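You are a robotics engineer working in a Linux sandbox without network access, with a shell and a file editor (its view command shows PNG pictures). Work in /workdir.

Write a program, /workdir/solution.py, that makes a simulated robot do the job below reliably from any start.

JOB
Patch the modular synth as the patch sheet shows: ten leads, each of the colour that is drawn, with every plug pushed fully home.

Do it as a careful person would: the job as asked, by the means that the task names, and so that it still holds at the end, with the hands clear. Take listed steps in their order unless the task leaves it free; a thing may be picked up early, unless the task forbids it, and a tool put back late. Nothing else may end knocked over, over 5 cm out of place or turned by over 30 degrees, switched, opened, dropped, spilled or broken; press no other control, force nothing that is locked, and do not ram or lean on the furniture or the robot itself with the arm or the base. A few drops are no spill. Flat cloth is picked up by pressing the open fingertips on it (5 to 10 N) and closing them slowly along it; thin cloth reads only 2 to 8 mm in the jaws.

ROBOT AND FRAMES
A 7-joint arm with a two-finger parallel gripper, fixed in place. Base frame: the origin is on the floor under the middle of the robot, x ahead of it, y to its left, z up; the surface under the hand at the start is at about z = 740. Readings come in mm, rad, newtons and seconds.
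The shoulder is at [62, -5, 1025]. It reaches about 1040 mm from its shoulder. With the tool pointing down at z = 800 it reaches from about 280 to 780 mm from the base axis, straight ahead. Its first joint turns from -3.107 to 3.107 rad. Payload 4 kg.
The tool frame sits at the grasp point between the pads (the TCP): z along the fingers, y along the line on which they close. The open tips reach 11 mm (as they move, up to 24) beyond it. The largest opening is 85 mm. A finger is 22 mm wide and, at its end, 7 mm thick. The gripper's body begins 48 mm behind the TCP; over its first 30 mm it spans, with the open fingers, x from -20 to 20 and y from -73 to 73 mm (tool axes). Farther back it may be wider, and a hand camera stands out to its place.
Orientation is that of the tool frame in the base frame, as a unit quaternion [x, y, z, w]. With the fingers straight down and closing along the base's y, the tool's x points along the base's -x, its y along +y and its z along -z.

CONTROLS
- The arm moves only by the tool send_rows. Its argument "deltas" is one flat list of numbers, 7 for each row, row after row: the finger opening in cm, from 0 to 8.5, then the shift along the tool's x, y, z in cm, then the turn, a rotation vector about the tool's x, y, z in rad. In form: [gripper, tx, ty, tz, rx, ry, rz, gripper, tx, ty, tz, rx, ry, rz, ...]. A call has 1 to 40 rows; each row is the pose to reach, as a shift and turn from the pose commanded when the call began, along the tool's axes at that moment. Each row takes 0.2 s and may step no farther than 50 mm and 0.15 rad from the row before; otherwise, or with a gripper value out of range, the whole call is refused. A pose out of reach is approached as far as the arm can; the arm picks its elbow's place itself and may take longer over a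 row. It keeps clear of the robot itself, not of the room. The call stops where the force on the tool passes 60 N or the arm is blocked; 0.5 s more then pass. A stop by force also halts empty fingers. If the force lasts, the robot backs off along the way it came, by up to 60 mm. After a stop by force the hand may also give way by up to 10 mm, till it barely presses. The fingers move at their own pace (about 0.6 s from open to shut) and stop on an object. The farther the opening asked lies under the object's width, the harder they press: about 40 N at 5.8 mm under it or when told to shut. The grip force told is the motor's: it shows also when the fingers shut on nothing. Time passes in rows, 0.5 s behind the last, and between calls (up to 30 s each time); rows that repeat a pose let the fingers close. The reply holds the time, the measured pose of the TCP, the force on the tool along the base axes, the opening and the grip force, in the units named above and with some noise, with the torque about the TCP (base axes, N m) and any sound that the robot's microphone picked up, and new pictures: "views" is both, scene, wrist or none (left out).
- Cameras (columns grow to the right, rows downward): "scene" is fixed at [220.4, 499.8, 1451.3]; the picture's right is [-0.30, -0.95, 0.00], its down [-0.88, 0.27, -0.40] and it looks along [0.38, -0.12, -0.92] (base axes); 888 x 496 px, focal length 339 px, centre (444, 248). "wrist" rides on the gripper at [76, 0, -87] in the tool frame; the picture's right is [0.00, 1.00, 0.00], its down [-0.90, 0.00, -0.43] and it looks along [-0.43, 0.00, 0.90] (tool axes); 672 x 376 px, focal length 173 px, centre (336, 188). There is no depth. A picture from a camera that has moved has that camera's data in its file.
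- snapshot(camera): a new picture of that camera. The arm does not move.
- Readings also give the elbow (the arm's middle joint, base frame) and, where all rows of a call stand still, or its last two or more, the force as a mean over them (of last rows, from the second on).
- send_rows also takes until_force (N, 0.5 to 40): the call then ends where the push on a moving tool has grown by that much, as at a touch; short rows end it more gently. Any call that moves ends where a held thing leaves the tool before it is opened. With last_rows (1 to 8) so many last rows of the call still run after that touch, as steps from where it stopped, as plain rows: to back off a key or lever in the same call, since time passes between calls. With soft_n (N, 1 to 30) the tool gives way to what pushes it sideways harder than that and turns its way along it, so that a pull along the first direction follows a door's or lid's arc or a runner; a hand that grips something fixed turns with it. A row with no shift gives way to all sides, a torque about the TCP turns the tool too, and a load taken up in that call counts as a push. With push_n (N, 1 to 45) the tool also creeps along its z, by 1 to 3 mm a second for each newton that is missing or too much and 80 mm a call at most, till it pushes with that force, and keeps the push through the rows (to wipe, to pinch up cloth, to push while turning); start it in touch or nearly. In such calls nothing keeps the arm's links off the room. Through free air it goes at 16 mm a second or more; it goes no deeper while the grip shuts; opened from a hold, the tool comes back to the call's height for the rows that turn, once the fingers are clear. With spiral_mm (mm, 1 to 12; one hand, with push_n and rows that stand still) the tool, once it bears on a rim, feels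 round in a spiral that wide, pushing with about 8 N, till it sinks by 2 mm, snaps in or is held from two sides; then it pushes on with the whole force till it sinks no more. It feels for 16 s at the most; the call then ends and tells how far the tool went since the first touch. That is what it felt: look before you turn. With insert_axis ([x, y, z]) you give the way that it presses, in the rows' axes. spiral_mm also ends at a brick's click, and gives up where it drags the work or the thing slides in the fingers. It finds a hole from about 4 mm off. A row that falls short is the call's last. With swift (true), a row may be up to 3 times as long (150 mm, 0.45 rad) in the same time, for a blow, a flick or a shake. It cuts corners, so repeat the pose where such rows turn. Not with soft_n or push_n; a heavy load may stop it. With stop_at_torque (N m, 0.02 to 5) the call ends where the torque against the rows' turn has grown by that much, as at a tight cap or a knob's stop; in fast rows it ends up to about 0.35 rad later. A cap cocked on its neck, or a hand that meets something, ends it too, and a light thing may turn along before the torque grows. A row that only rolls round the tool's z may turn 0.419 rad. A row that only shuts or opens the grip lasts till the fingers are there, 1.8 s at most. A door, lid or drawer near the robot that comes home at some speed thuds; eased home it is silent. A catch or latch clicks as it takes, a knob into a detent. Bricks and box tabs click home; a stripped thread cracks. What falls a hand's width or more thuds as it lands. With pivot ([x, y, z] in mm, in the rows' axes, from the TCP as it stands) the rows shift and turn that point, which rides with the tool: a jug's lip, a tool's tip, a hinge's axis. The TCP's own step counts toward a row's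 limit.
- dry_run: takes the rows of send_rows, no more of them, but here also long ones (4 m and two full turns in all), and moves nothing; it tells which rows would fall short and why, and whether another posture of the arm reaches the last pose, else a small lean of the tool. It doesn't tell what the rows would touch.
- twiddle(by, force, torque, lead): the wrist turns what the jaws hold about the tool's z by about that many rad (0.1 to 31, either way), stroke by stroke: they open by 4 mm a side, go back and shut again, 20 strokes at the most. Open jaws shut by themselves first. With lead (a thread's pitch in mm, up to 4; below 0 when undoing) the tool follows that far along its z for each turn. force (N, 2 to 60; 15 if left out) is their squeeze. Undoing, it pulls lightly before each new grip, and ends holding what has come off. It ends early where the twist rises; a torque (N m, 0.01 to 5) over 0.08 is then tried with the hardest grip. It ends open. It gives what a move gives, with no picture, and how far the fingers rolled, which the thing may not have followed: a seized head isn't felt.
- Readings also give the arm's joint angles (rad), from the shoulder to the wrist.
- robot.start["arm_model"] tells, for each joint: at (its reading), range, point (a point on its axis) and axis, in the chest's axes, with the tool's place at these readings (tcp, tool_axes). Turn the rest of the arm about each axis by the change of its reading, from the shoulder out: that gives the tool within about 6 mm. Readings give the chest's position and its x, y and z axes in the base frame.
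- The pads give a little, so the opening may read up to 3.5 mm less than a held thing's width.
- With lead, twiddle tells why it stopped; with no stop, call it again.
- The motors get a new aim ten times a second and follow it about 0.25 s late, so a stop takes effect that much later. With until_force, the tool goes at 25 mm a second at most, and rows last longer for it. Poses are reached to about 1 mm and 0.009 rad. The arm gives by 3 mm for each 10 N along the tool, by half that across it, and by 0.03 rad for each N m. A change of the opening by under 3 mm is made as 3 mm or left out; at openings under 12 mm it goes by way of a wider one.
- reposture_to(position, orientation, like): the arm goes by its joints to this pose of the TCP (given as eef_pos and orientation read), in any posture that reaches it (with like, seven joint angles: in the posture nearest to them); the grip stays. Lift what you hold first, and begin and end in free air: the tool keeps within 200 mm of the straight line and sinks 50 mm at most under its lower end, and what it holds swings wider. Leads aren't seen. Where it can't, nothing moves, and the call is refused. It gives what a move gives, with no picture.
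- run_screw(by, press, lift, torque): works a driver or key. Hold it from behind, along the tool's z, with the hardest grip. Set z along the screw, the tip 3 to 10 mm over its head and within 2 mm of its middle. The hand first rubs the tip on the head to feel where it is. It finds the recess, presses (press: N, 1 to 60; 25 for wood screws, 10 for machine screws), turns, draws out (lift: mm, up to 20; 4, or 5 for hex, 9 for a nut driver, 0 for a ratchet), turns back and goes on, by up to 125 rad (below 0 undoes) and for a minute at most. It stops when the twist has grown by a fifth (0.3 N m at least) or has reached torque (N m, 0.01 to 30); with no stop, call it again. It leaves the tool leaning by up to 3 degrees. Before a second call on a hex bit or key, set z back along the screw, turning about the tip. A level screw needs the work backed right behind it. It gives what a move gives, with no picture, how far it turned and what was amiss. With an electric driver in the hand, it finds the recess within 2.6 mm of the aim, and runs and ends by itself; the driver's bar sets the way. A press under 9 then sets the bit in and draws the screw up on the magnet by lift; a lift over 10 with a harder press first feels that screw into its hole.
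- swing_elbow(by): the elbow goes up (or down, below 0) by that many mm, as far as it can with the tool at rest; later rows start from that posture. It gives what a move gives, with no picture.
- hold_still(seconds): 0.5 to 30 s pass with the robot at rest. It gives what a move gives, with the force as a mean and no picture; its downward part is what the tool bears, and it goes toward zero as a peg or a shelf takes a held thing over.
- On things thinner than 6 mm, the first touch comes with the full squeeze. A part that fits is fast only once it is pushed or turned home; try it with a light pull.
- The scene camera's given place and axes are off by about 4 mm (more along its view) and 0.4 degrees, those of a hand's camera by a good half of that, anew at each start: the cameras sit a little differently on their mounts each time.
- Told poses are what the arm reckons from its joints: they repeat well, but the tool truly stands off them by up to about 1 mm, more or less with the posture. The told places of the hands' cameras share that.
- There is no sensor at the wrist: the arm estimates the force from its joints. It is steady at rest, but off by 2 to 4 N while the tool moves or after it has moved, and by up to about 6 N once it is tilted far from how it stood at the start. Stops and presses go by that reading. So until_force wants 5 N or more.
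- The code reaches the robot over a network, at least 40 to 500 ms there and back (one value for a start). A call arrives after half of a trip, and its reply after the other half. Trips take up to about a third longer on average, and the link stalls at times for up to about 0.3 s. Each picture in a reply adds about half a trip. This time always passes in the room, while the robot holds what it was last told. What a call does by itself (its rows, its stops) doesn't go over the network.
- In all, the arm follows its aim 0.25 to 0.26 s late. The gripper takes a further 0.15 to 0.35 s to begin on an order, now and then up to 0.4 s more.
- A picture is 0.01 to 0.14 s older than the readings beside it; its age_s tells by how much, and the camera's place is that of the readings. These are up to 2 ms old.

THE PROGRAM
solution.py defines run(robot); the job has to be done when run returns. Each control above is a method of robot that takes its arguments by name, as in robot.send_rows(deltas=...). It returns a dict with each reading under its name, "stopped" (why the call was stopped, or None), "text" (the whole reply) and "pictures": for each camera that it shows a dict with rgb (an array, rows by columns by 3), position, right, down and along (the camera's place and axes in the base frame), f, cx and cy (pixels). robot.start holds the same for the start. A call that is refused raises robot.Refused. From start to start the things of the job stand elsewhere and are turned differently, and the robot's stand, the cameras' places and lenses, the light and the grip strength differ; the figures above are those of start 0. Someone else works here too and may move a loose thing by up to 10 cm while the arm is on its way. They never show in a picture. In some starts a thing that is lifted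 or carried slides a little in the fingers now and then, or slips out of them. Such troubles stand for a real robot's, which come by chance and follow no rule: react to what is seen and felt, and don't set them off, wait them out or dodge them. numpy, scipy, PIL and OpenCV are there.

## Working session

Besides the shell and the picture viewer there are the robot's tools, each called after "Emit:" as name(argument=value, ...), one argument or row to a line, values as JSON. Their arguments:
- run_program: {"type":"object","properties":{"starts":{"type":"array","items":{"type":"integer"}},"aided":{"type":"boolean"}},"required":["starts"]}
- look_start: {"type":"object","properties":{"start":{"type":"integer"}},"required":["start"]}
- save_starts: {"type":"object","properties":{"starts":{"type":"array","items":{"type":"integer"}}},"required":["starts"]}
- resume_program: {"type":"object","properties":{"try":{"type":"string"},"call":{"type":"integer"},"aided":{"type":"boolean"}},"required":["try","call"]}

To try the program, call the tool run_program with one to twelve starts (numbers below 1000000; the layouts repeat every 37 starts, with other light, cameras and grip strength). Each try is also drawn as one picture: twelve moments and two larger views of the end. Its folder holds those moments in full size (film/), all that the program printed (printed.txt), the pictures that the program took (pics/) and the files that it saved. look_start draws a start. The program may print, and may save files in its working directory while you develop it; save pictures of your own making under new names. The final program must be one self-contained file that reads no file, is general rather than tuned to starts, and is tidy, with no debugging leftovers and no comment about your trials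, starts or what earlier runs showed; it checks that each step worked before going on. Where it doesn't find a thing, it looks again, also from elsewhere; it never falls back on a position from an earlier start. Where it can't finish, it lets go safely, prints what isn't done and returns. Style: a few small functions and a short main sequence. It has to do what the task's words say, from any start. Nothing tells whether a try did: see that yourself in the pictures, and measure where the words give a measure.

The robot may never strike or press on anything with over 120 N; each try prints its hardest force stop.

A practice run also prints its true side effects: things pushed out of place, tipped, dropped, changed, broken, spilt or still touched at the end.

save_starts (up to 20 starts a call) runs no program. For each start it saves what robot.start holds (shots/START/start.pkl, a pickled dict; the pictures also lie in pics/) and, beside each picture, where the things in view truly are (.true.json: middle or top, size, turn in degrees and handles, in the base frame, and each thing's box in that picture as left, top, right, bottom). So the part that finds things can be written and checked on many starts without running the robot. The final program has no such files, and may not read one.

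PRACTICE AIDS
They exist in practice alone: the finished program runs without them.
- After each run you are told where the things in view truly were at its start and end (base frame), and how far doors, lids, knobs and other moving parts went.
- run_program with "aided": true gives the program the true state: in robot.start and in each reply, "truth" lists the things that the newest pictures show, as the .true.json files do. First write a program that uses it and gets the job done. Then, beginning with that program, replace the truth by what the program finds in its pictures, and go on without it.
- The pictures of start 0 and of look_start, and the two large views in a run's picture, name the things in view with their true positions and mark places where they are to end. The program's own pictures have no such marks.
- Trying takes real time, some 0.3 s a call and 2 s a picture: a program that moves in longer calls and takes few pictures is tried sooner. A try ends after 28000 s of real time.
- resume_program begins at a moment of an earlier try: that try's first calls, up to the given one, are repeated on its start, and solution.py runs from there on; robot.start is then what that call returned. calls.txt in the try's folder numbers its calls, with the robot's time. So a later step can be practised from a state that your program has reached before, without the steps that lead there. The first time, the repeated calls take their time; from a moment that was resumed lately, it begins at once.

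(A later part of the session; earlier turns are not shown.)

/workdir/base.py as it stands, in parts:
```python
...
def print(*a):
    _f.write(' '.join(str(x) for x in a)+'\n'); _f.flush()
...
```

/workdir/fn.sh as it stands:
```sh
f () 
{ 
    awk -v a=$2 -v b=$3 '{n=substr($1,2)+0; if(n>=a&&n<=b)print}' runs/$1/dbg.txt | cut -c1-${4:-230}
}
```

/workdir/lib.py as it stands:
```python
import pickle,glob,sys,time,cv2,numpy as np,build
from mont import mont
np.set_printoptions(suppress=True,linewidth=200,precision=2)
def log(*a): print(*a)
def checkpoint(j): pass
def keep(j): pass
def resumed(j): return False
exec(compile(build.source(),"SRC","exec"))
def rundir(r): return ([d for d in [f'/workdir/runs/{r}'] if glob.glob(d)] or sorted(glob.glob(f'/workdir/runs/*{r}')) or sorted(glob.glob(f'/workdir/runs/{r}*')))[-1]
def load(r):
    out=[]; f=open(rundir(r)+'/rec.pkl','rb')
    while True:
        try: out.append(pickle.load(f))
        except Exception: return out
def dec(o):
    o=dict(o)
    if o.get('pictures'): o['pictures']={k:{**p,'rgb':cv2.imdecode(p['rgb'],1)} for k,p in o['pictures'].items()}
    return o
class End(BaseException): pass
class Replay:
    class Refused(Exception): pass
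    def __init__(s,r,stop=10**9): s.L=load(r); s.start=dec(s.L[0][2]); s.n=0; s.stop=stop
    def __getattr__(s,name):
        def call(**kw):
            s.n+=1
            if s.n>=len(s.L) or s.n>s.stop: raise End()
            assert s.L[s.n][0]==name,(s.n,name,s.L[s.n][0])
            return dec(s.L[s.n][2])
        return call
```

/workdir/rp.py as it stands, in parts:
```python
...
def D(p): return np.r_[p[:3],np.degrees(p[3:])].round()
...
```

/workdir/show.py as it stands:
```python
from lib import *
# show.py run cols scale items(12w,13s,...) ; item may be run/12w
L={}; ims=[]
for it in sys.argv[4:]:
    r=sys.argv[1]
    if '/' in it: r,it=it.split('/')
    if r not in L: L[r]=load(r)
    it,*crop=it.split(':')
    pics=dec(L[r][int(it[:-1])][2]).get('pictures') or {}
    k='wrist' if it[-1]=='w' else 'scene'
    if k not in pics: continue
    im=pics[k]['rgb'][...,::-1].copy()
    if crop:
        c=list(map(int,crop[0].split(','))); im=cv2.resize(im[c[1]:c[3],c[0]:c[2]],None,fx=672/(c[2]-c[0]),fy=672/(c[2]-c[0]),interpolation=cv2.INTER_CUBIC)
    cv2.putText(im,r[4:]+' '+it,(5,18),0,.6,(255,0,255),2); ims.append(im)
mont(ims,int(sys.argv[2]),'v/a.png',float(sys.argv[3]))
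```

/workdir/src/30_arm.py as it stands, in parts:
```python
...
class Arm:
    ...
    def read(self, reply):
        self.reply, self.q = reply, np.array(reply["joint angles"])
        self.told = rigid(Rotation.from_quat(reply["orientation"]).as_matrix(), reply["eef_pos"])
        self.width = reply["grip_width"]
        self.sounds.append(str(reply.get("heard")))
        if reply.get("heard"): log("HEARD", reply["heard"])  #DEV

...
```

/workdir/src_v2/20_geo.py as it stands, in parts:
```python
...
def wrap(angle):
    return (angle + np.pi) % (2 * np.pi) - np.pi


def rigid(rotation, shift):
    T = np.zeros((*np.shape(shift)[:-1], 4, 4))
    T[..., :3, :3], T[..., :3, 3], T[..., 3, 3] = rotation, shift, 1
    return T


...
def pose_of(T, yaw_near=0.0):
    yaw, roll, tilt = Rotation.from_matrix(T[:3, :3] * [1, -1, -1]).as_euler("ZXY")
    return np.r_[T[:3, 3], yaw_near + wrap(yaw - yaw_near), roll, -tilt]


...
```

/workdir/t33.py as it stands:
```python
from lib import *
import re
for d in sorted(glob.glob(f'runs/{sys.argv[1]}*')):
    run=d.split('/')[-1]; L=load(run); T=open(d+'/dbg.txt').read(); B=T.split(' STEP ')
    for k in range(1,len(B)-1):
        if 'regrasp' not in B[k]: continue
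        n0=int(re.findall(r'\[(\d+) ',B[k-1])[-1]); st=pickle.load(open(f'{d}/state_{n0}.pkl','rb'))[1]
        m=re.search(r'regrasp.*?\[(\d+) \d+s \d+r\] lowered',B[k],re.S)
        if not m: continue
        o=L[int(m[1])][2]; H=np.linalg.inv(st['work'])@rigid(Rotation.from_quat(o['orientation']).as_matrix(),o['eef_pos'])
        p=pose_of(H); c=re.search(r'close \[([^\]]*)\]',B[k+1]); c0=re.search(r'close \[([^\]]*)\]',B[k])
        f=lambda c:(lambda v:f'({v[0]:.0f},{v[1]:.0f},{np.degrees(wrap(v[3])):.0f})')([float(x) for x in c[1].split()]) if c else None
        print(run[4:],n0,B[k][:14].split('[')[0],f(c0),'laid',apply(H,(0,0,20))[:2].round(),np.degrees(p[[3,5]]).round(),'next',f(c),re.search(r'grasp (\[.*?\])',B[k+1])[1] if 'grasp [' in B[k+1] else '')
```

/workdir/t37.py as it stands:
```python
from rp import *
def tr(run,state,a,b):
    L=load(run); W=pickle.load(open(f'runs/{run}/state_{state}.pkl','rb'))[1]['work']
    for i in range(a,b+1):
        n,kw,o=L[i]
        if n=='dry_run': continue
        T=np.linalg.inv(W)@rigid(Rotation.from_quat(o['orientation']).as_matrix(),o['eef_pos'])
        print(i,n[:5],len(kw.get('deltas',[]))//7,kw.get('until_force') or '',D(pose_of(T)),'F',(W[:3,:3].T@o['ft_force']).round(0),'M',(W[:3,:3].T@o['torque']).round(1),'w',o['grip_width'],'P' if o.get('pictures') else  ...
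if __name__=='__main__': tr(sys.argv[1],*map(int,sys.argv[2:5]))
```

View /workdir/v/a.png

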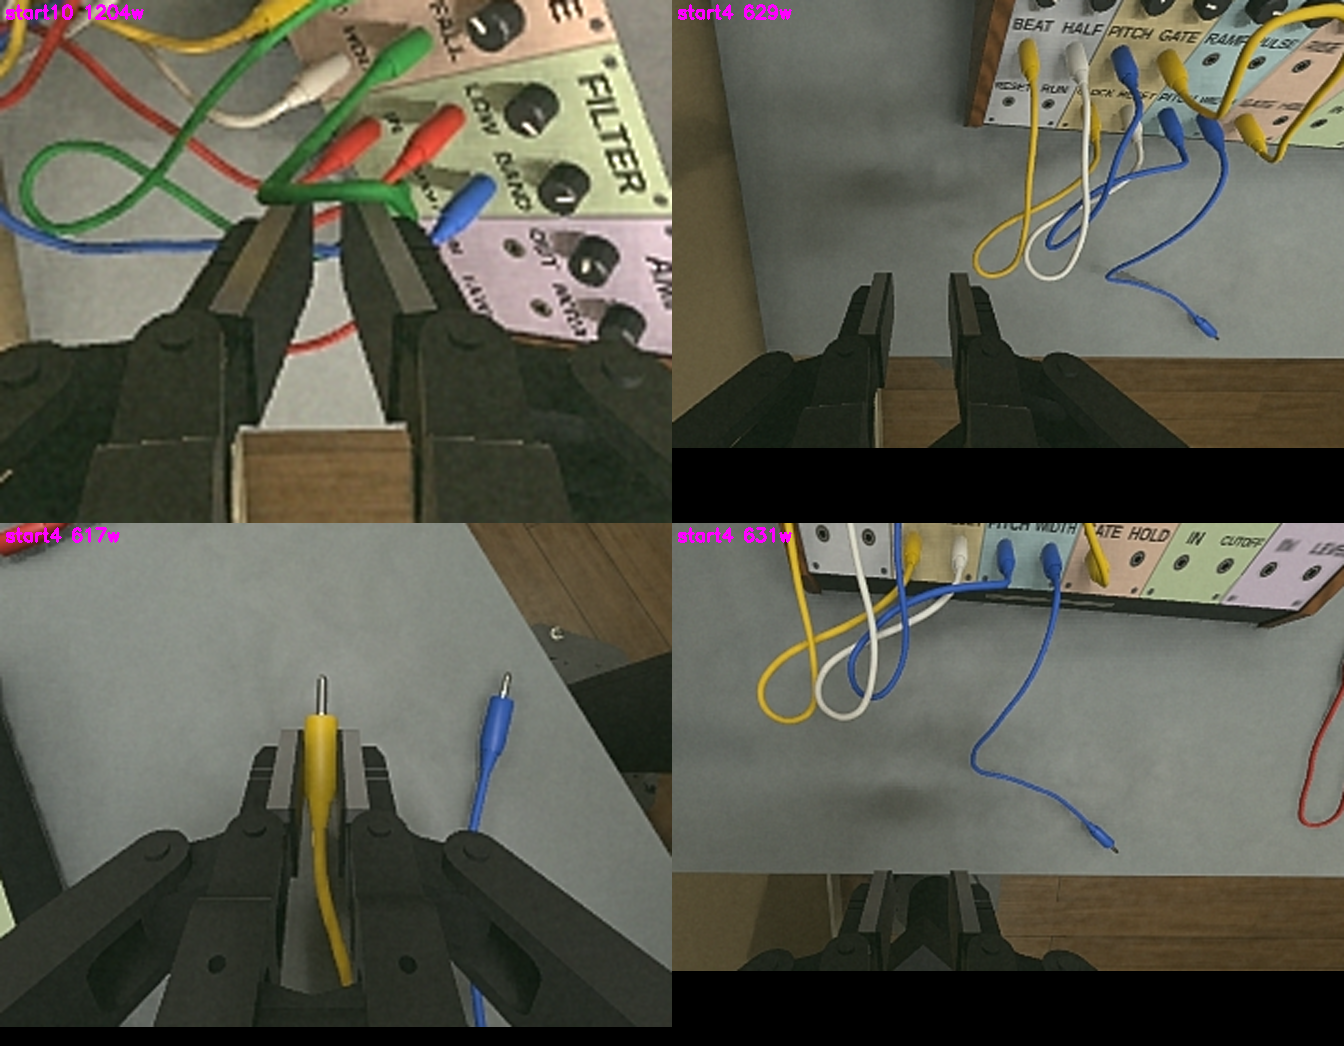

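```bash
cd /workdir && cat > t38.py <<'E'
from rp import *
for run in sorted(glob.glob('runs/'+sys.argv[1]+'_*')):
    run=run[5:]; L=load(run); txt=open(f'runs/{run}/dbg.txt').read()
    steps=[(int(m[1]),m[2],int(m[3]),int(m[4])) for m in re.finditer(r'\[(\d+) .*STEP (\w+) \((\d), (\d+)\)',txt)]
    out=[]
    for (a,c,r,k),(b,*_) in zip(steps,steps[1:]+[(len(L)-1,)]):
        if r!=1: continue
        W=pickle.load(open(f'runs/{run}/state_{a}.pkl','rb'))[1]['work']
        P=lambda i: pose_of(np.linalg.inv(W)@rigid(Rotation.from_quat(L[i][2]['orientation']).as_matrix(),L[i][2]['eef_pos']))
        calls=[i for i in range(a+1,b) if L[i][0]=='send_rows']
        u=[i for i in calls if L[i][1].get('until_force')]
        if len(u)<2 or L[u[1]][1]['until_force']!=9: continue
        g=P(u[0]); after=[i for i in calls if i>u[-1]][2:4]
        car=[i for i in calls if u[0]<i<u[1]]
        out.append(f"{c[0]}U{k}:{np.degrees(g[3]):.0f}/{np.degrees(g[5]):.0f} F{max(np.linalg.norm(L[i][2]['ft_force']) for i in car):.0f},{max([np.linalg.norm(L[i][2]['ft_force']) for i in after]+[0]):.0f}")
    print(run[4:],' '.join(out))
E
sed -i '1a import glob' t38.py; python3 t38.py 019; python3 -c "
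from rp import *
L=load('019_start0'); print(np.array(L[0][2]['arm_model']['range']))"; . ./fn.sh; f 019_start4 1137 1198 170; python3 t37.py 019_start4 1137 1150 1166
```

```text
start0 yU0:-93/38 F3,2 wU1:-110/42 F4,3 bU2:-142/26 F2,3 bU2:-2/47 F4,2 yU3:-123/48 F2,1 wU5:-114/30 F2,3 rU4:-114/23 F2,6 gU6:-129/48 F3,1 bU9:-107/36 F3,2 rU8:-170/31 F2,2 gU7:-112/37 F3,2
start1 yU0:-92/34 F4,3 wU1:-84/32 F4,4 bU2:-118/42 F4,4 yU3:-128/38 F4,3 yU3:-61/32 F3,3 wU5:-142/21 F3,2 rU4:-98/33 F3,3 gU6:-123/47 F4,3 bU9:-117/42 F4,3 rU8:144/32 F4,3 gU7:-129/34 F5,3 gU7:-101/37 F4,3
start10 yU0:-80/35 F3,2 wU1:-91/34 F4,3 bU2:-107/32 F3,4 yU3:-130/46 F4,3 wU5:-92/48 F4,3 rU4:-87/33 F3,3 gU6:-113/47 F3,2 bU9:-96/36 F3,3 rU8:-127/48 F2,2 gU7:-102/36 F3,17
start12 yU0:-89/38 F2,1 wU1:-60/30 F3,2 bU2:-128/42 F4,2 yU3:-151/42 F3,2 wU5:-117/21 F3,2 rU4:-120/48 F4,3 gU6:-108/35 F3,1
start23 yU0:-65/32 F2,2 wU1:-83/34 F3,2 bU2:-113/23 F2,3 yU3:-112/42 F2,3 wU5:-112/36 F2,2 rU4:-113/48 F3,2 gU6:-132/45 F3,2 bU9:-100/29 F3,2 rU8:-164/-5 F3,2 gU7:-130/33 F3,2
start3 yU0:-85/36 F3,1 wU1:-127/17 F3,1 bU2:-143/31 F2,1 yU3:-124/36 F3,2 wU5:-92/36 F3,3 rU4:-93/22 F4,2 gU6:-117/36 F3,3 bU9:-139/36 F4,2 rU8:-99/36 F4,3 gU7:-115/32 F3,3
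start4 yU0:-67/36 F5,2 wU1:-66/35 F3,3 bU2:-129/21 F4,4 yU3:-116/36 F4,7 wU5:-88/48 F4,4 rU4:-100/48 F3,2 gU6:-92/48 F4,4 bU9:-117/36 F3,3 rU8:127/53 F5,4 gU7:-118/36 F5,3
start8 yU0:-129/48 F3,3 wU1:-113/48 F2,3 bU2:-120/22 F2,3
[[-3.05  3.05]
 [-2.2   2.2 ]
 [-3.05  3.05]
 [ 0.03  2.53]
 [-3.05  3.05]
 [-2.04  2.04]
 [-3.05  3.05]]
[1137 2208s 3087r] fit [ 0.1   0.16  0.   -0.17] 13 0.2
[1137 2208s 3088r] STEP green (1, 7) [ 1.42  0.55  0.24  1.44 -0.07  1.05 -0.46]
[1137 2208s 3089r] loose green [-178.91 -248.28    7.18   -2.05    0.6 ]
[1137 2208s 3089r] end [-178.02 -248.14    0.08]
[1141 2220s 3103r] swing 163 [ 1.16  0.92  0.87  1.72 -0.11  0.88 -1.72]
[1144 2226s 3108r] swing 147 [ 1.3   0.8   0.76  2.13  0.51  0.38 -2.66]
[1147 2233s 3115r] close [-178.91 -248.28    7.18   -2.05    0.04    0.6 ] 3 [-179.07 -249.29    5.94   -2.06   -0.03    0.8 ] [-179.04 -249.32    6.04   -2.06   -0.02   
[1148 2233s 3117r] grasp [ 0. 36.] 4 0
[1150 2238s 3125r] lowered False [ 0.52 -0.02  0.43] [-1.84 -0.1  -1.3 ]
[1152 2242s 3138r] held [-9.99 -0.69 -0.02] 0.18 10.7
[1158 2255s 3185r] poke [0. 0.] [-0.4  -0.53  5.79] 1.6 False 10.7
[1159 2258s 3200r] push [-0.76 -0.92 17.2 ] 13.8 None 10.7
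[1163 2264s 3216r] TROUBLE the plug did not snap in
[1166 2268s 3220r] swing 100 [ 0.4   0.97 -0.68  1.04  0.53  1.45 -0.26]
[1179 2288s 3249r] fit [0.16 0.39 0.   0.  ] 14 0.1
[1179 2288s 3251r] STEP green (1, 7) [-0.05  0.79 -0.12  0.98 -0.01  1.27  0.7 ]
[1179 2288s 3252r] loose green
[1179 2288s 3252r] end [-59.42 -87.01  67.78]
[1182 2297s 3262r] swing 118 [-0.37  0.5  -0.83  2.12 -0.44  0.3   1.33]
[1185 2303s 3268r] stretch [-75.39 -59.36 103.61  -2.26  -0.27   0.  ] [-84.65 -56.78 109.31  -2.55  -0.31] 0.74
[1186 2303s 3269r] grasp [-180.     18.49] 45 22
[1188 2308s 3281r] lowered False [-0.14  0.2   0.18] [-0.38 -3.28  0.3 ]
[1190 2312s 3304r] HEARD pop
[1190 2312s 3304r] held [-4.83  2.26  0.04] 0.22 2.3
[1190 2312s 3304r] regrasp [-1.46  0.   17.48] 2.3
[1193 2320s 3353r] lowered False [7.28 7.84 7.9 ] [ 7.89 10.79 10.  ]
[1194 2322s 3368r] : [445.9, -63.2, 1180.1] joints allow a turn about the tool's z of: [6.109, -1.571] chest position: [-0.1, 0.4, 1024.7] chest axes: [[1.0, 0.0, 0.0], [
[1194 2322s 3368r] TROUBLE the move fell short (None)
[1195 2323s 3374r] : [445.9, -63.2, 1180.1] joints allow a turn about the tool's z of: [6.109, -1.571] chest position: [-0.1, 0.3, 1024.7] chest axes: [[1.0, 0.0, 0.0], [
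[1195 2323s 3374r] swing 107 [-0.14  1.2  -0.51  1.35 -0.21  1.34  2.47]
[1198 2329s 3429r] : [332.1, 35.9, 1344.0] joints allow a turn about the tool's z of: [5.236, -2.443] chest position: [-0.2, 0.2, 1024.7] chest axes: [[1.0, 0.0, 0.0001],
[1198 2329s 3429r] TROUBLE final the move fell short (None)
1150 send_ 6 6 [-172. -238.   27. -118.    0.   36.] F [-2. -0. -1.] M [-0.2 -0.2  0.4] w 22.3   
1151 send_ 2  [-172. -238.   27. -118.    0.   36.] F [-2. -0. -1.] M [-0.1 -0.3  0.4] w 10.7   
1152 send_ 5  [-157. -209.   85. -118.    0.   36.] F [-4. -1.  1.] M [ 0.2 -0.5  0.7] w 10.7 P  
1154 send_ 12  [ -93. -136.  185.  -66.    0.    8.] F [-2. -2. -1.] M [ 0.1 -0.4  0.3] w 10.7   
1155 send_ 12  [ -7. -44. 170.   0.   0.  -9.] F [-3. -1. -0.] M [ 0.3 -0.5  0.4] w 10.7   
1156 send_ 2  [ 12. -44. 129.   0.   0.  -9.] F [-3. -1. -0.] M [-0.1 -0.3  0.2] w 10.7   
1157 send_ 2  [ 13. -45. 126.   0.   0.  -9.] F [-2. -1. -0.] M [-0.1 -0.3  0.3] w 10.7   
1158 send_ 8 9 [ 20. -45. 120.   0.   0.  -9.] F [-3. -1. -0.] M [ 0.1 -0.4  0.2] w 10.7   
1159 send_ 15 18 [ 28. -44. 112.  -0.   0. -10.] F [-11.  -2.   8.] M [0.4 0.1 0.3] w 10.7   
1160 send_ 1  [ 28. -43. 112.   0.   0.  -9.] F [ 0. -3.  0.] M [ 0.5 -0.1  0.3] w 10.7   
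1161 send_ 1  [ 27. -44. 111.   0.   0.  -9.] F [-0. -2. -1.] M [ 0.4 -0.1  0.2] w 17.1   
1162 send_ 1  [ 22. -44. 118.   0.   0.  -9.] F [-1. -2. -1.] M [ 0.4 -0.3  0.2] w 17.1   
1163 send_ 2  [ 22. -44. 118.   0.   0.  -9.] F [-1. -2. -1.] M [ 0.4 -0.3  0.2] w 0.0   
1164 send_ 1  [  1. -44. 139.   0.   0.  -9.] F [ 0. -1. -1.] M [ 0.2 -0.1  0.3] w 0.0   
1165 send_ 1  [  1. -44. 139.   0.   0.  -9.] F [ 0. -2. -1.] M [ 0.2 -0.   0.3] w 22.0   
1166 send_ 1  [  1. -44. 139.   0.   0.  -9.] F [ 0. -2. -1.] M [ 0.2 -0.   0.3] w 22.0   
```

```bash
cd /workdir && grep -E "loose yellow|STEP|close|lane" runs/019_start8/dbg.txt | awk '{n=substr($1,2)+0; if(n<=260||(n>=600&&n<=640))print}' | cut -c1-260; ls runs/019_start8/pics | grep png | tr '\n' ' ' | sed 's/_wrist.png//g' | cut -c1-900
```

```text
[27 50s 40r] STEP green (2, 5) [-0.61  0.59  0.45  1.4  -0.39  1.14  1.07]
[35 66s 55r] close [-99.02 114.03   6.69   0.14  -0.01   0.56] 3 [-100.89  113.74    6.28    0.12   -0.12    0.68] [-100.82  113.74    6.3     0.12   -0.13    0.68]
[41 75s 64r] lane -560
[60 114s 108r] STEP red (2, 4) [ 0.86  0.43  0.3   1.65 -0.04  0.97 -0.64]
[66 125s 117r] close [-16.5  308.42   6.3   -3.04  -0.06   0.79] 2 [-17.35 308.39   5.95  -3.1    0.03   0.75] [-17.42 308.37   5.87  -3.1    0.03   0.75]
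[73 139s 128r] lane -515
[93 182s 188r] STEP green (2, 3) [ 0.43  0.45 -0.32  1.64  0.28  1.   -0.92]
[100 197s 200r] close [-77.5  -89.51   6.04   0.22  -0.03   0.58] 3 [-78.93 -89.71   6.28   0.2   -0.07   0.66] [-78.93 -89.59   6.06   0.21  -0.05   0.66]
[107 206s 212r] lane -470
[125 242s 258r] loose yellow [-109.44  309.03    6.99    0.17    0.54] [-104.05  275.76    6.85    0.16    0.53] [-81.17  17.68   6.41   0.08   0.53] [-84.04  51.54   6.32   0.08   0.52]
[125 242s 258r] STEP yellow (2, 2) [ 0.27  0.49 -0.57  1.62  0.42  1.04 -1.04]
[128 249s 263r] close [-109.44  309.03    6.99    0.17   -0.      0.54] 1 [-110.26  309.6     6.84    0.16   -0.06    0.59] [-110.32  309.57    6.7     0.16   -0.07    0.59]
[135 261s 272r] lane -425
[155 302s 317r] STEP blue (2, 1) [ 0.45  0.44 -0.29  1.63  0.27  1.   -0.92]
[163 318s 329r] close [-124.71  199.98    6.4     0.29    0.01    0.53] 3 [-126.49  199.39    6.33    0.26   -0.06    0.6 ] [-126.51  199.45    6.36    0.26   -0.06    0.6 ]
[169 327s 339r] lane -380
[188 365s 385r] STEP yellow (0, 2) [ 0.63  0.42 -0.03  1.64  0.13  0.98 -0.79]
[188 365s 386r] loose yellow [  83.76 -426.34    9.54   -0.13    0.67] [-81.02  17.54   6.36   0.08   0.52] [-84.15  51.38   6.22   0.08   0.51] [-177.63 -423.1     7.66   -2.83    0.43]
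[195 380s 397r] close [-84.15  51.38   6.22   0.08  -0.02   0.51] 3 [-85.19  51.17   6.02   0.08  -0.03   0.63] [-85.19  51.19   6.02   0.08  -0.03   0.63]
[218 422s 434r] STEP yellow (0, 2) [-0.65  0.58  0.38  1.41 -0.35  1.13  1.04]
[218 422s 435r] loose yellow [  83.44 -426.29    9.63   -0.14    0.66] [-59.59  -5.02   6.94  -0.99   0.46] [-72.86 -11.     7.51  -1.59   0.45] [-177.23 -422.67    8.5    -2.82    0.43]
[228 445s 451r] close [-59.59  -5.02   6.94  -0.99  -0.06   0.46] 3 [-73.24 -10.86   7.71  -1.56   0.08   0.57] [-59.65  -4.5    7.27  -0.99  -0.06   0.55] [-59.61  -4.57   7.16  -0.99  -0.05   0.55]
[247 476s 475r] STEP yellow (0, 2) [-0.96  0.57 -0.14  1.38 -0.02  1.09  0.79]
[247 476s 476r] loose yellow [  83.67 -426.35    9.31   -0.13    0.66] [-73.84 -12.45   7.6   -1.59   0.45] [-177.8  -422.97    7.97   -2.82    0.43]
[256 497s 492r] close [-73.84 -12.45   7.6   -1.59   0.1    0.45] 3 [-73.92 -12.8    7.1   -1.57   0.05   0.55] [-60.14  -6.46   6.36  -0.98   0.05   0.55] [-73.91 -12.78   6.89  -1.57   0.04   0.55]
[605 1190s 1403r] STEP yellow (0, 6) [-0.73  0.57  0.25  1.4  -0.27  1.11  0.98]
[605 1190s 1403r] loose yellow [-72.36 -11.2    7.64  -1.57   0.41] [-59.11  -6.54   7.33   5.32   0.36]
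[610 1201s 1413r] close [-72.36 -11.2    7.64  -1.57   0.04   0.41] 2 [-72.24 -12.44   8.49  -1.52   0.3    0.49] [-72.25 -12.37   8.64  -1.51   0.3    0.49]
[616 1216s 1423r] TROUBLE the fingers closed to 0.0 mm, not on one plug
[632 1241s 1444r] STEP yellow (0, 6) [-0.55  0.6   0.56  1.41 -0.46  1.16  1.13]
[632 1241s 1445r] loose yellow [-72.27 -11.93   6.58  -1.57   0.41] [-59.22  -7.07   6.86   5.31   0.36]
[637 1252s 1453r] close [-72.27 -11.93   6.58  -1.57  -0.08   0.41] 2 [-72.18 -12.97   8.59  -1.53   0.27   0.5 ] [-72.07 -12.84   9.06  -1.52   0.28   0.5 ]
000_scene.png 000 005 007 011 015 018 022 024 027 029 032 034 039 041 044 052 065 068 070 073 075 078 082 084 093 107 109 112 114 116 119 121 123 126 134 144 147 149 151 153 156 158 166 179 181 183 185 187 190 192 194 197 204 215 217 220 222 224 226 228 230 233 239 248 250 252 254 256 259 263 265 268 279 281 283 286 288 290 294 296 299 308 310 312 314 317 319 321 323 325 332 350 352 354 356 358 360 366 368 371 378 391 393 395 397 399 401 404 406 408 414 423 425 427 429 431 433 435 437 443 461 463 466 468 470 472 478 480 482 489 500 502 504 506 508 510 513 515 517 523 530 532 534 536 539 541 546 548 550 558 572 574 576 578 580 582 587 589 593 599 610 612 614 616 618 620 624 627 635 655 657 659 661 663 665 667 669 683 685 687 689 691 693 695 697 708 710 712 714 717 719 722 724 733 735 737 739 741 743 745 747 759 761 763 765 767 769 772 774 784 786 788 790 792 795 800 802 812 814 816 818 82
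```

```bash
cd /workdir && python3 show.py 019_start4 3 0.66 1152w:250,140,430,290 019_start0/491w:250,140,430,290 019_start1/617w:250,140,430,290 019_start1/618w:250,140,430,290 019_start1/619w:250,140,430,290 019_start1/620w:250,140,430,290 019_start0/492w:250,140,430,290  019_start0/493w:250,140,430,290 019_start0/494w:250,140,430,290; . ./fn.sh; f 019_start0 480 500 150; f 019_start1 604 632 150;  f 019_start1 1352 1395 150; grep -h "held" runs/019_*/dbg.txt | awk '{gsub(/[\[\]]/," "); if($5>3.5||$5<-3.5||$8<0.5) print}' | head -30
```

```text
[480 770s 950r] fit [ 0.45 -0.13  0.   -0.17] 83 0.13
[480 770s 951r] STEP blue (1, 2) [ 0.14  0.99 -0.13  0.57  0.04  1.47  0.56]
[480 770s 951r] loose blue [  80.12 -379.06    6.74   -0.09    0.59] [-178.9  -437.94    9.25   -2.46    0.57] [-169.67    1.25   11.55   -2.49    0.4
[480 770s 951r] end [-164.16    5.27   16.11]
[486 782s 963r] swing 125 [ 1.58  1.07  0.79  1.23 -0.16  1.33 -2.77]
[489 787s 967r] close [-169.67    1.25   11.55   -2.49    0.39    0.44] 3 [-170.35    1.09   11.66   -2.49    0.39    0.63] [-170.29    1.14   11.32  
[490 787s 968r] grasp [ 0. 48.] 0 0
[492 791s 970r] lowered False [-0.32  0.62 -0.18] [ 0.46 -1.69 -0.3 ]
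[494 794s 976r] held [ 0.    0.41 -0.01] 0.7 10.8
[499 804s 1006r] poke [0. 0.] [ 0.99 -0.15  3.34] 3.3 False 10.8
[499 804s 1006r] TROUBLE the plug slipped
[604 949s 1262r] fit [-0.03 -0.11  0.    0.17] 67 0.21
[604 949s 1262r] STEP yellow (1, 3) [ 0.56  0.58 -0.26  1.38  0.27  1.11 -0.98]
[604 949s 1263r] loose yellow [-213.64 -137.9    10.05   -1.99    0.45]
[604 949s 1263r] end [-212.03 -133.3    10.26]
[610 960s 1276r] swing 126 [ 1.17  0.72  0.69  2.26  0.25  0.67 -2.96]
[613 965s 1280r] close [-213.64 -137.9    10.05   -1.99    0.05    0.45] 3 [-211.81 -138.67    9.83   -2.05   -0.08    0.69] [-211.82 -138.67    9.74 
[614 965s 1280r] grasp [-10.  36.] 3 5
[616 969s 1287r] lowered False [ 0.32 -0.1   0.21] [-0.35 -2.65  1.5 ]
[618 972s 1294r] held [1.49 0.66 0.01] 0.76 10.8
[624 982s 1317r] poke [0. 0.] [0.04 0.94 0.78] 2.3 True 10.8
[626 986s 1323r] poke [ 0.  -1.5] [ 0.14 -0.46  0.76] 1.9 True 10.8
[628 989s 1332r] poke [0.  1.5] [0.19 3.29 0.73] 2.3 True 10.8
[630 992s 1339r] poke [-1.3 -0.8] [-0.98  0.35  0.59] 1.6 True 10.8
[632 995s 1345r] poke [-1.3  0.8] [-1.    2.15  0.57] 1.0 True 10.8
[1352 2149s 3410r] fit [ 0.12 -0.03 -0.    0.33] 13 0.2
[1352 2149s 3411r] STEP green (1, 7) [ 0.69  0.57 -0.05  1.39  0.15  1.1  -0.89]
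[1352 2149s 3412r] loose green [-223.89 -266.89    9.72   -2.19    0.56]
[1352 2149s 3412r] end [-223.32 -266.12   11.22]
[1356 2159s 3421r] swing 114 [ 0.42  0.65  0.68  2.1   0.09  0.77 -2.15]
[1359 2163s 3425r] close [-223.89 -266.89    9.72   -2.19    0.32    0.56] 2 [-223.32 -266.84    8.23   -2.25    0.24    0.73] [-223.3  -266.85    7.9
[1360 2163s 3426r] grasp [ 0. 48.] 0 1
[1362 2167s 3429r] lowered False [-0.18 -0.1   0.16] [-0.36 -2.55  0.9 ]
[1364 2170s 3438r] held [ 0.15  0.17 -0.02] 0.8 10.8
[1369 2180s 3482r] poke [0. 0.] [ 0.81 -0.39  4.77] 6.1 False 10.8
[1370 2184s 3501r] push [ 1.03 -0.52 12.34] 3.2 None 10.8
[1375 2191s 3530r] push [ 1.05 -0.25 13.45] 3.1 None 10.8
[1380 2200s 3561r] push [ 0.94  0.32 16.28] 4.6 None 10.8
[1385 2209s 3601r] push [ 0.96 -0.42 16.63] 6.0 None 10.8
[1390 2218s 3632r] push [ 0.89 -0.46 16.18] 6.0 None 10.8
[1394 2222s 3643r] TROUBLE the plug did not snap in
 69 106s 110r  held  -3.75 -0.49 -0.    0.34 11.2
 102 161s 179r  held  -1.73 -1.02  0.04  0.48 11.2
 131 204s 234r  held  -1.5  -0.29 -0.    0.42 10.8
 163 253s 298r  held  -0.87 -0.16 -0.    0.36 10.8
 195 300s 354r  held   0.05 -0.45  0.    0.43 10.8
 311 479s 566r  held   2.82  1.42 -0.    0.16 10.8
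 422 668s 805r  held  -0.69 -0.4  -0.    0.36 10.8
 681 1092s 1454r  held  -3.49 -0.75 -0.    0.3 10.8
 1010 1639s 2398r  held   1.12 -0.63 -0.    0.47 10.8
 69 104s 114r  held   1.57 -1.37 -0.01  0.2 10.8
 130 197s 228r  held   0.18 -0.75 -0.    0.38 10.8
 161 242s 288r  held  -0.59 -0.63 -0.    0.4 10.8
 296 452s 522r  held  3.04 2.31 0.02  0.21 10.8
 398 613s 734r  held  -0.2  -1.21 -0.    0.33 10.8
 507 786s 1006r  held  -0.37 -0.62 -0.    0.37 10.8
 717 1126s 1648r  TROUBLE the move fell short (stopped in row 1: the held thing left the tool; the commanded pose is now the measured one)
 779 1227s 1792r  held  11.47 -0.63 -0.01  0.15 10.8
 938 1484s 2163r  held   0.13 -0.01 -0.    0.44 10.8
 1157 1841s 2766r  held   2.58 -1.04 -0.    0.15 10.8
 1188 1887s 2882r  held  -4.06  0.43  0.01  0.82 10.8
 73 131s 134r  held  -0.21 -0.62 -0.    0.49 10.8
 137 240s 275r  held   0.27  0.1  -0.    0.48 10.8
 169 291s 331r  held  -0.49  1.05  0.    0.41 10.8
 309 535s 599r  held  -0.39 -2.24 -0.    0.18 10.8
 342 594s 672r  held   0.88  1.46 -0.    0.47 10.8
 418 727s 875r  held  -3.92  1.13 -0.01  0.71 10.8
 631 1103s 1409r  held  -0.66  1.69 -0.    0.22 10.8
 66 118s 120r  held  -9.98  1.18  0.01  0.46 10.8
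 135 254s 270r  held  -0.89  1.65  0.    0.41 10.8
 167 310s 330r  held  -0.03  1.61  0.    0.27 10.8
```

View /workdir/v/a.png

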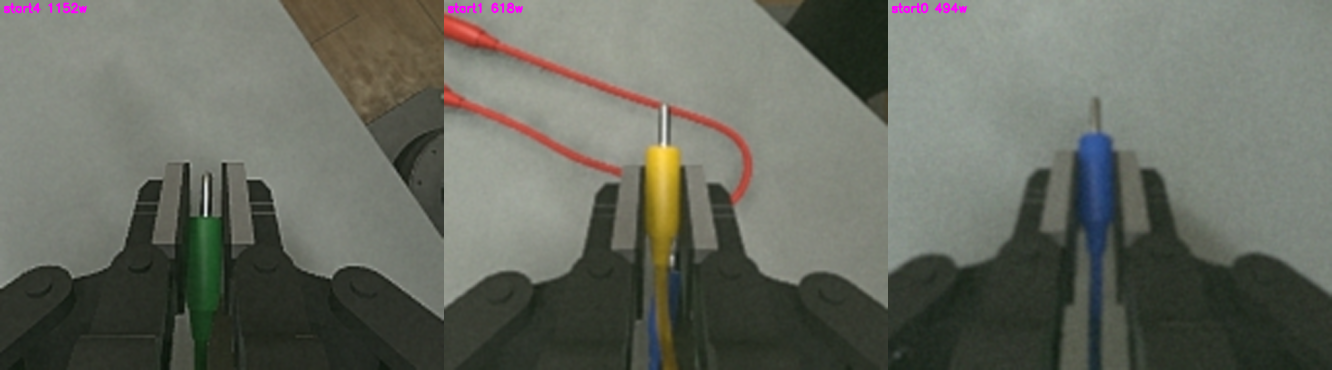

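```bash
cd /workdir && grep -E "loose|close|grasp " runs/019_start12/dbg.txt | awk '{n=substr($1,2)+0; if(n>=963)print}' | cut -c1-100; ls runs/019_start12/pics | grep png | tr '\n' ' ' | sed 's/_wrist.png//g' | grep -o " 9[5-9][0-9]" | tr -d '\n'; python3 t33.py 019_start12 | tail -9; python3 t32.py 019 2>/dev/null | tail -30; cat t32.py
```

```text
[963 1793s 2363r] loose blue [-119.31  -19.26    8.27   -2.21    0.46]
[970 1808s 2379r] close [-119.31  -19.26    8.27   -2.21   -0.06    0.46] 2 [-119.26  -17.88    6.56
[971 1808s 2381r] grasp [-170.     14.61] 0 0
[978 1827s 2401r] regrasp [-0.84  1.   20.8 ] 10.8
[997 1859s 2447r] loose blue [-97.48 -15.44   8.27  -2.01   0.41]
[1006 1880s 2466r] close [-97.48 -15.44   8.27  -2.01  -0.17   0.41] 3 [-97.39 -14.55   6.35  -2.02 
[1007 1880s 2467r] grasp [-180.     40.35] 0 0
[1011 1888s 2479r] regrasp [-2.44  1.46 24.  ] 10.8
[1029 1917s 2523r] loose blue [-116.8   -26.49    7.86   -2.12    0.47]
[1035 1934s 2538r] close [-116.8   -26.49    7.86   -2.12   -0.08    0.47] 2 [-117.16  -27.3     5.8
[1036 1934s 2539r] grasp [-180.     23.54] 0 0
[1040 1942s 2548r] regrasp [ 0.91  1.19 23.17] 10.8
[1057 1971s 2589r] loose blue [-99.84 -25.37   7.93  -1.98   0.41]
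[1066 1991s 2609r] close [-99.84 -25.37   7.93  -1.98  -0.13   0.41] 3 [-99.32 -25.14   5.56  -1.98 
[1067 1991s 2611r] grasp [-180.     35.77] 1 0
[1071 1999s 2623r] regrasp [-2.05  0.78 24.18] 10.8
[1089 2029s 2669r] loose blue [-108.82  -28.78    8.31   -2.06    0.47]
[1095 2044s 2686r] close [-108.82  -28.78    8.31   -2.06   -0.09    0.47] 2 [-109.4   -30.01    5.9
[1096 2044s 2687r] grasp [-180.    23.8] 0 0
[1100 2052s 2698r] regrasp [ 0.38  1.35 23.35] 10.8
[1117 2081s 2749r] loose blue [-104.19  -15.2     8.33   -2.01    0.47]
[1124 2098s 2767r] close [-104.19  -15.2     8.33   -2.01   -0.09    0.47] 2 [-104.46  -15.41    5.9
[1125 2098s 2769r] grasp [-180.     31.91] 0 0
[1129 2106s 2781r] regrasp [-1.16  1.05 24.41] 10.8
[1147 2136s 2830r] loose blue [-115.12  -37.93    8.4    -2.07    0.48]
[1153 2153s 2848r] close [-115.12  -37.93    8.4    -2.07   -0.06    0.48] 2 [-115.96  -39.15    5.7
[1154 2153s 2849r] grasp [-180.     23.14] 0 0
[1158 2161s 2860r] regrasp [ 0.63  1.42 22.89] 10.8
[1175 2189s 2905r] loose blue [-120.76  -20.63    8.14   -2.19    0.47]
[1181 2205s 2918r] close [-120.76  -20.63    8.14   -2.19   -0.06    0.47] 2 [-121.75  -21.61    6.0
[1182 2205s 2919r] grasp [-170.     23.97] 0 0
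[1186 2213s 2930r] regrasp [ 1.02  1.28 23.89] 10.8
 953 955 962 984 986 988 990 992 994 997 999start12 672 white (0, 7)  (-26,-226,-169) laid [-129. -228.] [60. 12.] next (-136,-232,-146) [ 0. 48.]
start12 777 red (0, 8)  (-58,-310,-19) laid [ -95. -350.] [0. 0.] next (-70,-333,6) [ 0. 48.]
start12 963 blue (1, 9)  (-119,-19,-127) laid [-189. -119.] [75. 34.] next (-97,-15,-115) [-180.     40.35]
start12 997 blue (1, 9)  (-97,-15,-115) laid [-192. -109.] [75. 44.] next (-117,-26,-121) [-180.     23.54]
start12 1029 blue (1, 9)  (-117,-26,-121) laid [-192. -127.] [75. 25.] next (-100,-25,-113) [-180.     35.77]
start12 1057 blue (1, 9)  (-100,-25,-113) laid [-192. -117.] [75. 37.] next (-109,-29,-118) [-180.    23.8]
start12 1089 blue (1, 9)  (-109,-29,-118) laid [-173. -151.] [60. 24.] next (-104,-15,-115) [-180.     31.91]
start12 1117 blue (1, 9)  (-104,-15,-115) laid [-192. -108.] [75. 40.] next (-115,-38,-119) [-180.     23.14]
start12 1147 blue (1, 9)  (-115,-38,-119) laid [-192. -140.] [75. 25.] next (-121,-21,-125) [-170.     23.97]
9_start0  U0(-143,29,9,-93) U1(-195,1,9,-109) U2(-170,1,12,-143) U3(-212,-129,6,-123) U5(-123,-112,10,-113) U4(-144,-156,8,-113) U6(-221,-205,6,-129) U9(-190,-77,6,-117) U8(-234,-262,9,-169) U7(-186,-297,6,-111)
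9_start1  U0(-143,25,9,-92) U1(-127,-5,12,-84) U2(-187,-60,6,-118) U3(-212,-139,10,-117) U5(-227,-95,11,-142) U4(-150,-209,9,-99) U6(-209,-217,7,-123) U9(-170,-62,6,-144) U8(-232,-137,9,154) U7(-223,-267,8,-129)
_start10  U0(-122,16,8,-80) U1(-140,-41,10,-91) U2(-171,-115,9,-107) U3(-207,-151,6,-120) U5(-155,-188,7,-92) U4(-135,-171,9,-87) U6(-189,-248,7,-113) U9(-116,-42,5,-122) U8(-170,-330,6,-127) U7(-217,-146,9,-155)
_start12  U0(-132,11,10,-89) U1(-82,-29,10,-60) U2(-210,-58,7,-128) U3(-257,-30,6,-151) U5(-118,-72,11,-117) U4(-196,-196,7,-120) U6(-129,-176,7,-108) U9(-119,-18,7,-124)
_start23  U0(-96,26,9,-65) U1(-125,-30,11,-83) U2(-137,-34,10,-113) U3(-210,-143,7,-122) U5(-131,-123,9,-112) U4(-182,-207,6,-113) U6(-227,-207,8,-132) U9(-101,-23,8,-111) U8(-154,-124,22,176) U7(-228,-265,9,-130)
9_start3  U0(-126,36,9,-85) U1(-150,7,12,-127) U2(-183,-10,10,-143) U3(-207,-146,6,-113) U5(-85,-132,8,-102) U4(-98,-129,9,-93) U6(-133,-198,7,-117) U9(-177,-164,7,-139) U8(-139,-259,6,-99) U7(-192,-295,9,-115)
9_start4  U0(-103,25,8,-68) U1(-94,-21,10,-66) U2(-181,2,8,-129) U3(-156,-108,6,-117) U5(-137,-174,7,-88) U4(-143,-235,6,-100) U6(-115,-306,6,-92) U9(-202,-89,7,-127) U8(-228,-116,7,136) U7(-179,-249,6,-118)
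9_start8  U0(-219,1,6,-128) U1(-174,-57,7,-113) U2(-132,11,9,-120)
import re,glob,sys
for d in sorted(glob.glob(f'runs/{sys.argv[1]}*')):
    T=open(d+'/dbg.txt').read(); seen=set(); s=''
    for blk in T.split(' STEP ')[1:]:
        m=re.match(r'(\w+) \((\d), (\d+)\)',blk)
        if m[2]!='1' or m[3] in seen: continue
        c=re.search(r'close \[([^\]]*)\] \d \[([^\]]*)\]',blk); e=re.search(r'end \[([^\]]*)\]',blk)
        if not c: continue
        seen.add(m[3]); v=[float(x) for x in c[2].split()]
        s+=f' U{m[3]}({v[0]:.0f},{v[1]:.0f},{v[2]:.0f},{(v[3]*57.3+180)%360-180:.0f})'
    print(d[-8:],s)
```

```bash
cd /workdir && python3 show.py 019_start12 2 1 953w 955w 988w 990w
```

```text
(no output)
```

View /workdir/v/a.png

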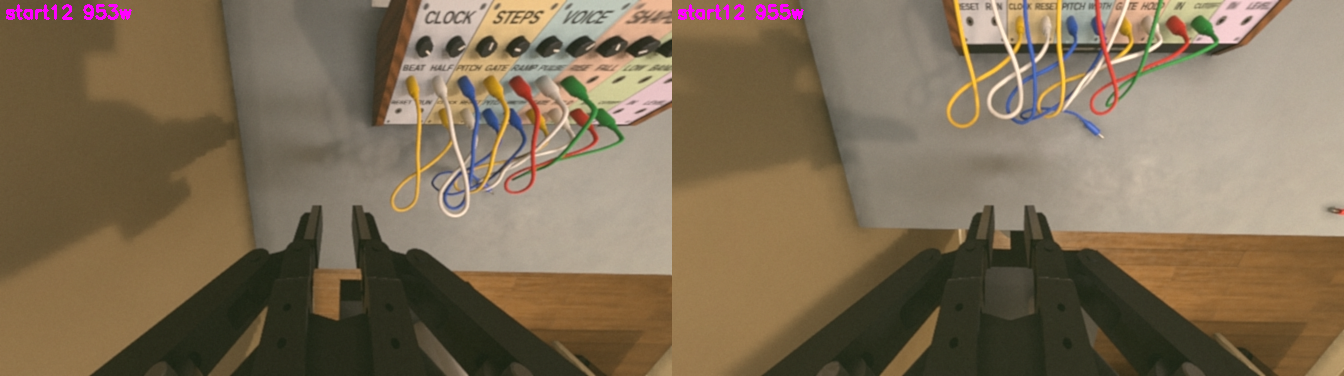

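```bash
cd /workdir && cat > t39.py <<'E'
from rp import *
import glob
for run in sorted(glob.glob('runs/'+sys.argv[1]+'_*')):
    s=''
    for f in sorted(glob.glob(run+'/cords_*.pkl'),key=lambda f:int(re.findall(r'_(\d+)\.pkl',f)[0])):
        c=pickle.load(open(f,'rb'))[0]
        if (0,5) in c and (1,9) not in c: s+=' (%.0f,%.0f)'%tuple(c[0,5][-1][:2])
    print(run[9:],s)
E
python3 t39.py 019; cat t36.py
```

```text
start0  (-208,-92) (-90,23) (-207,-93) (-207,-91) (-204,-89) (-191,-71) (-191,-72) (-190,-77) (-189,-76) (-189,-78) (-190,-76)
start1  (-169,-79) (-172,-78) (-172,-80) (-169,-77) (-168,-74) (-173,-77) (-172,-77) (-171,-75) (-171,-75) (-167,-78) (-168,-79) (-175,-60) (-177,-64) (-173,-61) (-176,-61) (-122,-64) (-105,-143) (-185,-145)
start10  (-127,-72) (-126,-71) (-119,-46) (-118,-47) (-117,-45) (-116,-37) (-116,-37) (-114,-40) (-117,-40) (-117,-44) (-107,-31) (-106,-28) (-166,-80) (-158,-69)
start12  (-152,-63) (-146,-54) (-120,-20) (-120,-21) (-121,-19) (-122,-18) (-120,-17) (-119,-22) (-122,-18) (-117,-19) (-119,-21) (-96,-13) (-118,-28) (-101,-22) (-111,-26) (-107,-16) (-115,-34) (-121,-24) (-105,-25)
start23  (-31,28) (-80,-3) (-105,-28) (-106,-35) (-102,-28) (-94,64) (-101,-35) (-106,-34) (-106,-34) (-107,-34) (-127,97)
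start3  (-175,-164) (-176,-161) (-178,-161) (-176,-163) (-177,-162) (-177,-160) (-176,-165) (-178,-164) (-175,-162) (-177,-160) (-177,-162) (-176,-163) (-176,-163) (-174,-163)
start4  (-220,-58) (-219,-57) (-207,-92) (-204,-93) (-205,-90) (-203,-89) (-204,-91) (-200,-89) (-202,-88) (-200,-87) (-199,-88)
start8  (-196,-112) (-197,-109) (-198,-113) (-196,-113) (-198,-112) (-196,-112) (-183,-108) (-183,-107) (-183,-104)
from rp import *
lib.log=lambda *a:None
ims=[]
for run,st,urge in (('018_start1',1013,5),('018_start1',1048,8),('018_start0',1067,5),('018_start8',1289,8),('018_start12',693,5)):
    arm,job,col,jack=at(run,st); c=job.other_end(job.mates[jack])
    o=sorted((x for p in c for x in grasps(arm,p,job.views,50)),key=lambda x:x[0])
    print(run,st,c[0])
    for cost,(p,op),w in o[:5]: print('  ',round(cost,1),p[5].round(1),op,D(w[-1]),why(arm,between([w[0],*w],20.)))
    cords={}
    for j,cd in job.cords.items(): cords.setdefault(job.colours[j],[]).extend(cd)
    ims.append(plot(cords,[p[:3] for p in c],0.8))
mont(ims,2,'v/a.png',1)
```

```bash
cd /workdir && cat > t40.py <<'E'
from rp import *
import glob
def arrs(line): return [np.array(x.split(),float) for x in re.findall(r'\[([-\d. e]+)\]',line)]
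for d in sorted(glob.glob(f'runs/{sys.argv[1]}*')):
    run=d[5:]; L=load(run); T=open(d+'/dbg.txt').read(); B=re.split(r'\n(?=\[\d+ \S+ \S+\] STEP)',T)[1:]
    for b,n in zip(B,B[1:]):
        m=re.match(r'\[(\d+) .*STEP (\w+) \((\d), (\d+)\)',b)
        if m[3]!='0' or 'regrasp' not in b or 'close' not in n: continue
        W=pickle.load(open(f'{d}/state_{m[1]}.pkl','rb'))[1]['work']
        ln=lambda t,w:[l for l in t.splitlines() if f'] {w} ' in l]
        p=arrs(ln(b,'close')[0])[1]; tw=min([o for o in arrs(ln(b,'loose')[0]) if np.linalg.norm(o[:2]-p[:2])>10] or [p],key=lambda o:np.linalg.norm(o[:2]-p[:2]))
        i=int(ln(b,'lowered')[1][1:].split()[0]); o=L[i][2]; h=D(pose_of(np.linalg.inv(W)@rigid(Rotation.from_quat(o['orientation']).as_matrix(),o['eef_pos'])))
        q=arrs(ln(n,'close')[0])[1]; t2=min([o for o in arrs(ln(n,'loose')[0]) if np.linalg.norm(o[:2]-q[:2])>8] or [q],key=lambda o:np.linalg.norm(o[:2]-q[:2]))
        print(run[9:],m[2][0],m[4],'at %.0f,%.0f,%.0f'%(p[0],p[1],np.degrees(p[3])),'twin %+.0f,%+.0f'%tuple(tw[:2]-p[:2]),'laid %+.0f,%+.0f'%tuple(h[:2]-p[:2]),h[3],'-> %+.0f,%+.0f,%.0f'%(*(q[:2]-p[:2]),np.degrees(wrap(q[3]))),'gap %.0f'%np.linalg.norm(t2[:2]-q[:2]),ln(n,'grasp')[0].split()[-1])
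E
python3 t40.py 019
```

```text
0 y 2 at -118,39,2 twin +2,-34 laid +27,+19 -30.0 -> +29,+18,-27 gap 55 0
0 w 3 at -72,-98,7 twin +7,-32 laid +2,-2 30.0 -> +3,-1,27 gap 36 0
0 b 4 at -80,-185,-4 twin -2,-34 laid -13,-61 15.0 -> -8,-34,21 gap 24 1
0 w 7 at 86,-273,174 twin -2,-34 laid -176,-28 90.0 -> -179,-29,-117 gap 43 0
0 g 9 at -10,-429,-18 twin +64,-140 laid -61,+5 15.0 -> -55,+6,-16 gap 169 2
0 r 10 at -172,-519,171 twin +291,-16 laid -15,+3 75.0 -> +258,-3,10 gap 55 6
1 y 2 at -159,28,7 twin +5,-30 laid +30,+18 -60.0 -> +33,+18,-46 gap 43 0
1 w 3 at -94,-31,0 twin +4,-34 laid +26,+18 -60.0 -> +29,+17,-46 gap 45 0
1 b 4 at -99,-167,9 twin +7,-33 laid +29,+5 90.0 -> +30,+5,84 gap 40 0
1 b 5 at 80,-377,-14 twin -234,-60 laid -154,-81 15.0 -> -283,-88,-120 gap 140 6
1 w 7 at 5,-276,167 twin +31,-9 laid -73,-0 -75.0 -> -67,+2,118 gap 17 18
1 r 8 at -135,-219,-65 twin -22,-9 laid +25,-15 90.0 -> +25,-11,-85 gap 44 0
10 y 2 at -126,30,-5 twin -2,-34 laid +15,+40 -30.0 -> +19,+37,-18 gap 70 0
10 w 3 at -141,-37,-8 twin -2,-34 laid +13,-4 -60.0 -> +14,-6,-50 gap 26 0
10 b 4 at -139,-176,-43 twin -29,-35 laid +56,+17 -60.0 -> +50,+20,-43 gap 99 8
10 w 7 at 84,-290,-146 twin +17,-28 laid -157,-95 -120.0 -> -23,-89,-58 gap 68 0
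12 y 2 at -69,49,-6 twin -1,-34 laid +2,-63 -90.0 -> +3,-64,-88 gap 392 30
12 w 3 at -91,-17,2 twin +4,-33 laid +1,+0 90.0 -> -1,+1,80 gap 47 0
12 w 7 at -25,-226,-169 twin +7,-26 laid -106,-5 60.0 -> -109,-5,-146 gap 38 0
12 r 8 at -58,-310,-19 twin -211,-200 laid -37,-40 0.0 -> -11,-22,6 gap 20 5
23 y 2 at -97,58,1 twin +1,-34 laid +28,+39 -45.0 -> +31,+36,-31 gap 67 0
23 w 3 at -132,-8,1 twin +3,-34 laid +2,-0 75.0 -> +3,+5,42 gap 44 0
23 b 4 at -108,-152,-4 twin -3,-34 laid +40,-19 30.0 -> +45,-43,29 gap 24 0
23 b 5 at -181,-382,-172 twin +217,-45 laid +33,+23 -120.0 -> +32,+20,-146 gap 167 1
23 w 7 at 69,-277,181 twin +1,-34 laid -180,+15 75.0 -> -185,+12,-137 gap 35 0
3 y 2 at -116,65,-5 twin -2,-34 laid +48,+40 -45.0 -> +50,+37,-33 gap 81 0
3 b 4 at -88,-149,9 twin +7,-33 laid +18,-79 30.0 -> +9,-39,33 gap 41 1
3 y 6 at 77,-426,-25 twin -238,-17 laid -150,+6 -0.0 -> -269,-49,-81 gap 132 1
3 w 7 at 130,-270,-156 twin -13,+31 laid -233,-71 60.0 -> -271,+39,-171 gap 47 10
3 r 8 at -125,-170,26 twin +66,-282 laid +22,-2 45.0 -> +41,-1,53 gap 17 12
3 g 9 at 71,-474,-24 twin -62,-103 laid -145,-36 -15.0 -> -309,-70,-107 gap 34 8
4 y 2 at -110,62,-2 twin +0,-34 laid +42,+2 75.0 -> +42,+2,73 gap 28 0
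4 w 3 at -86,-5,-1 twin -2,-30 laid -4,-0 75.0 -> -4,+0,64 gap 44 0
4 b 5 at -128,-167,-12 twin -1,-16 laid -4,-54 30.0 -> +20,-41,17 gap 22 2
4 w 7 at 87,-283,-147 twin +17,-28 laid -155,-64 -120.0 -> -13,-84,-66 gap 57 0
4 r 10 at -29,-463,97 twin +31,-133 laid -39,+37 30.0 -> -39,+39,73 gap 158 3
8 y 2 at -85,51,5 twin +4,-34 laid +15,-60 -90.0 -> +12,-62,-89 gap 15 25
8 w 3 at -116,-17,6 twin +9,-33 laid +47,-34 90.0 -> +46,-32,46 gap 29 0
8 b 4 at -144,-192,11 twin -32,-214 laid +44,-12 60.0 -> +55,+6,56 gap 28 1
```

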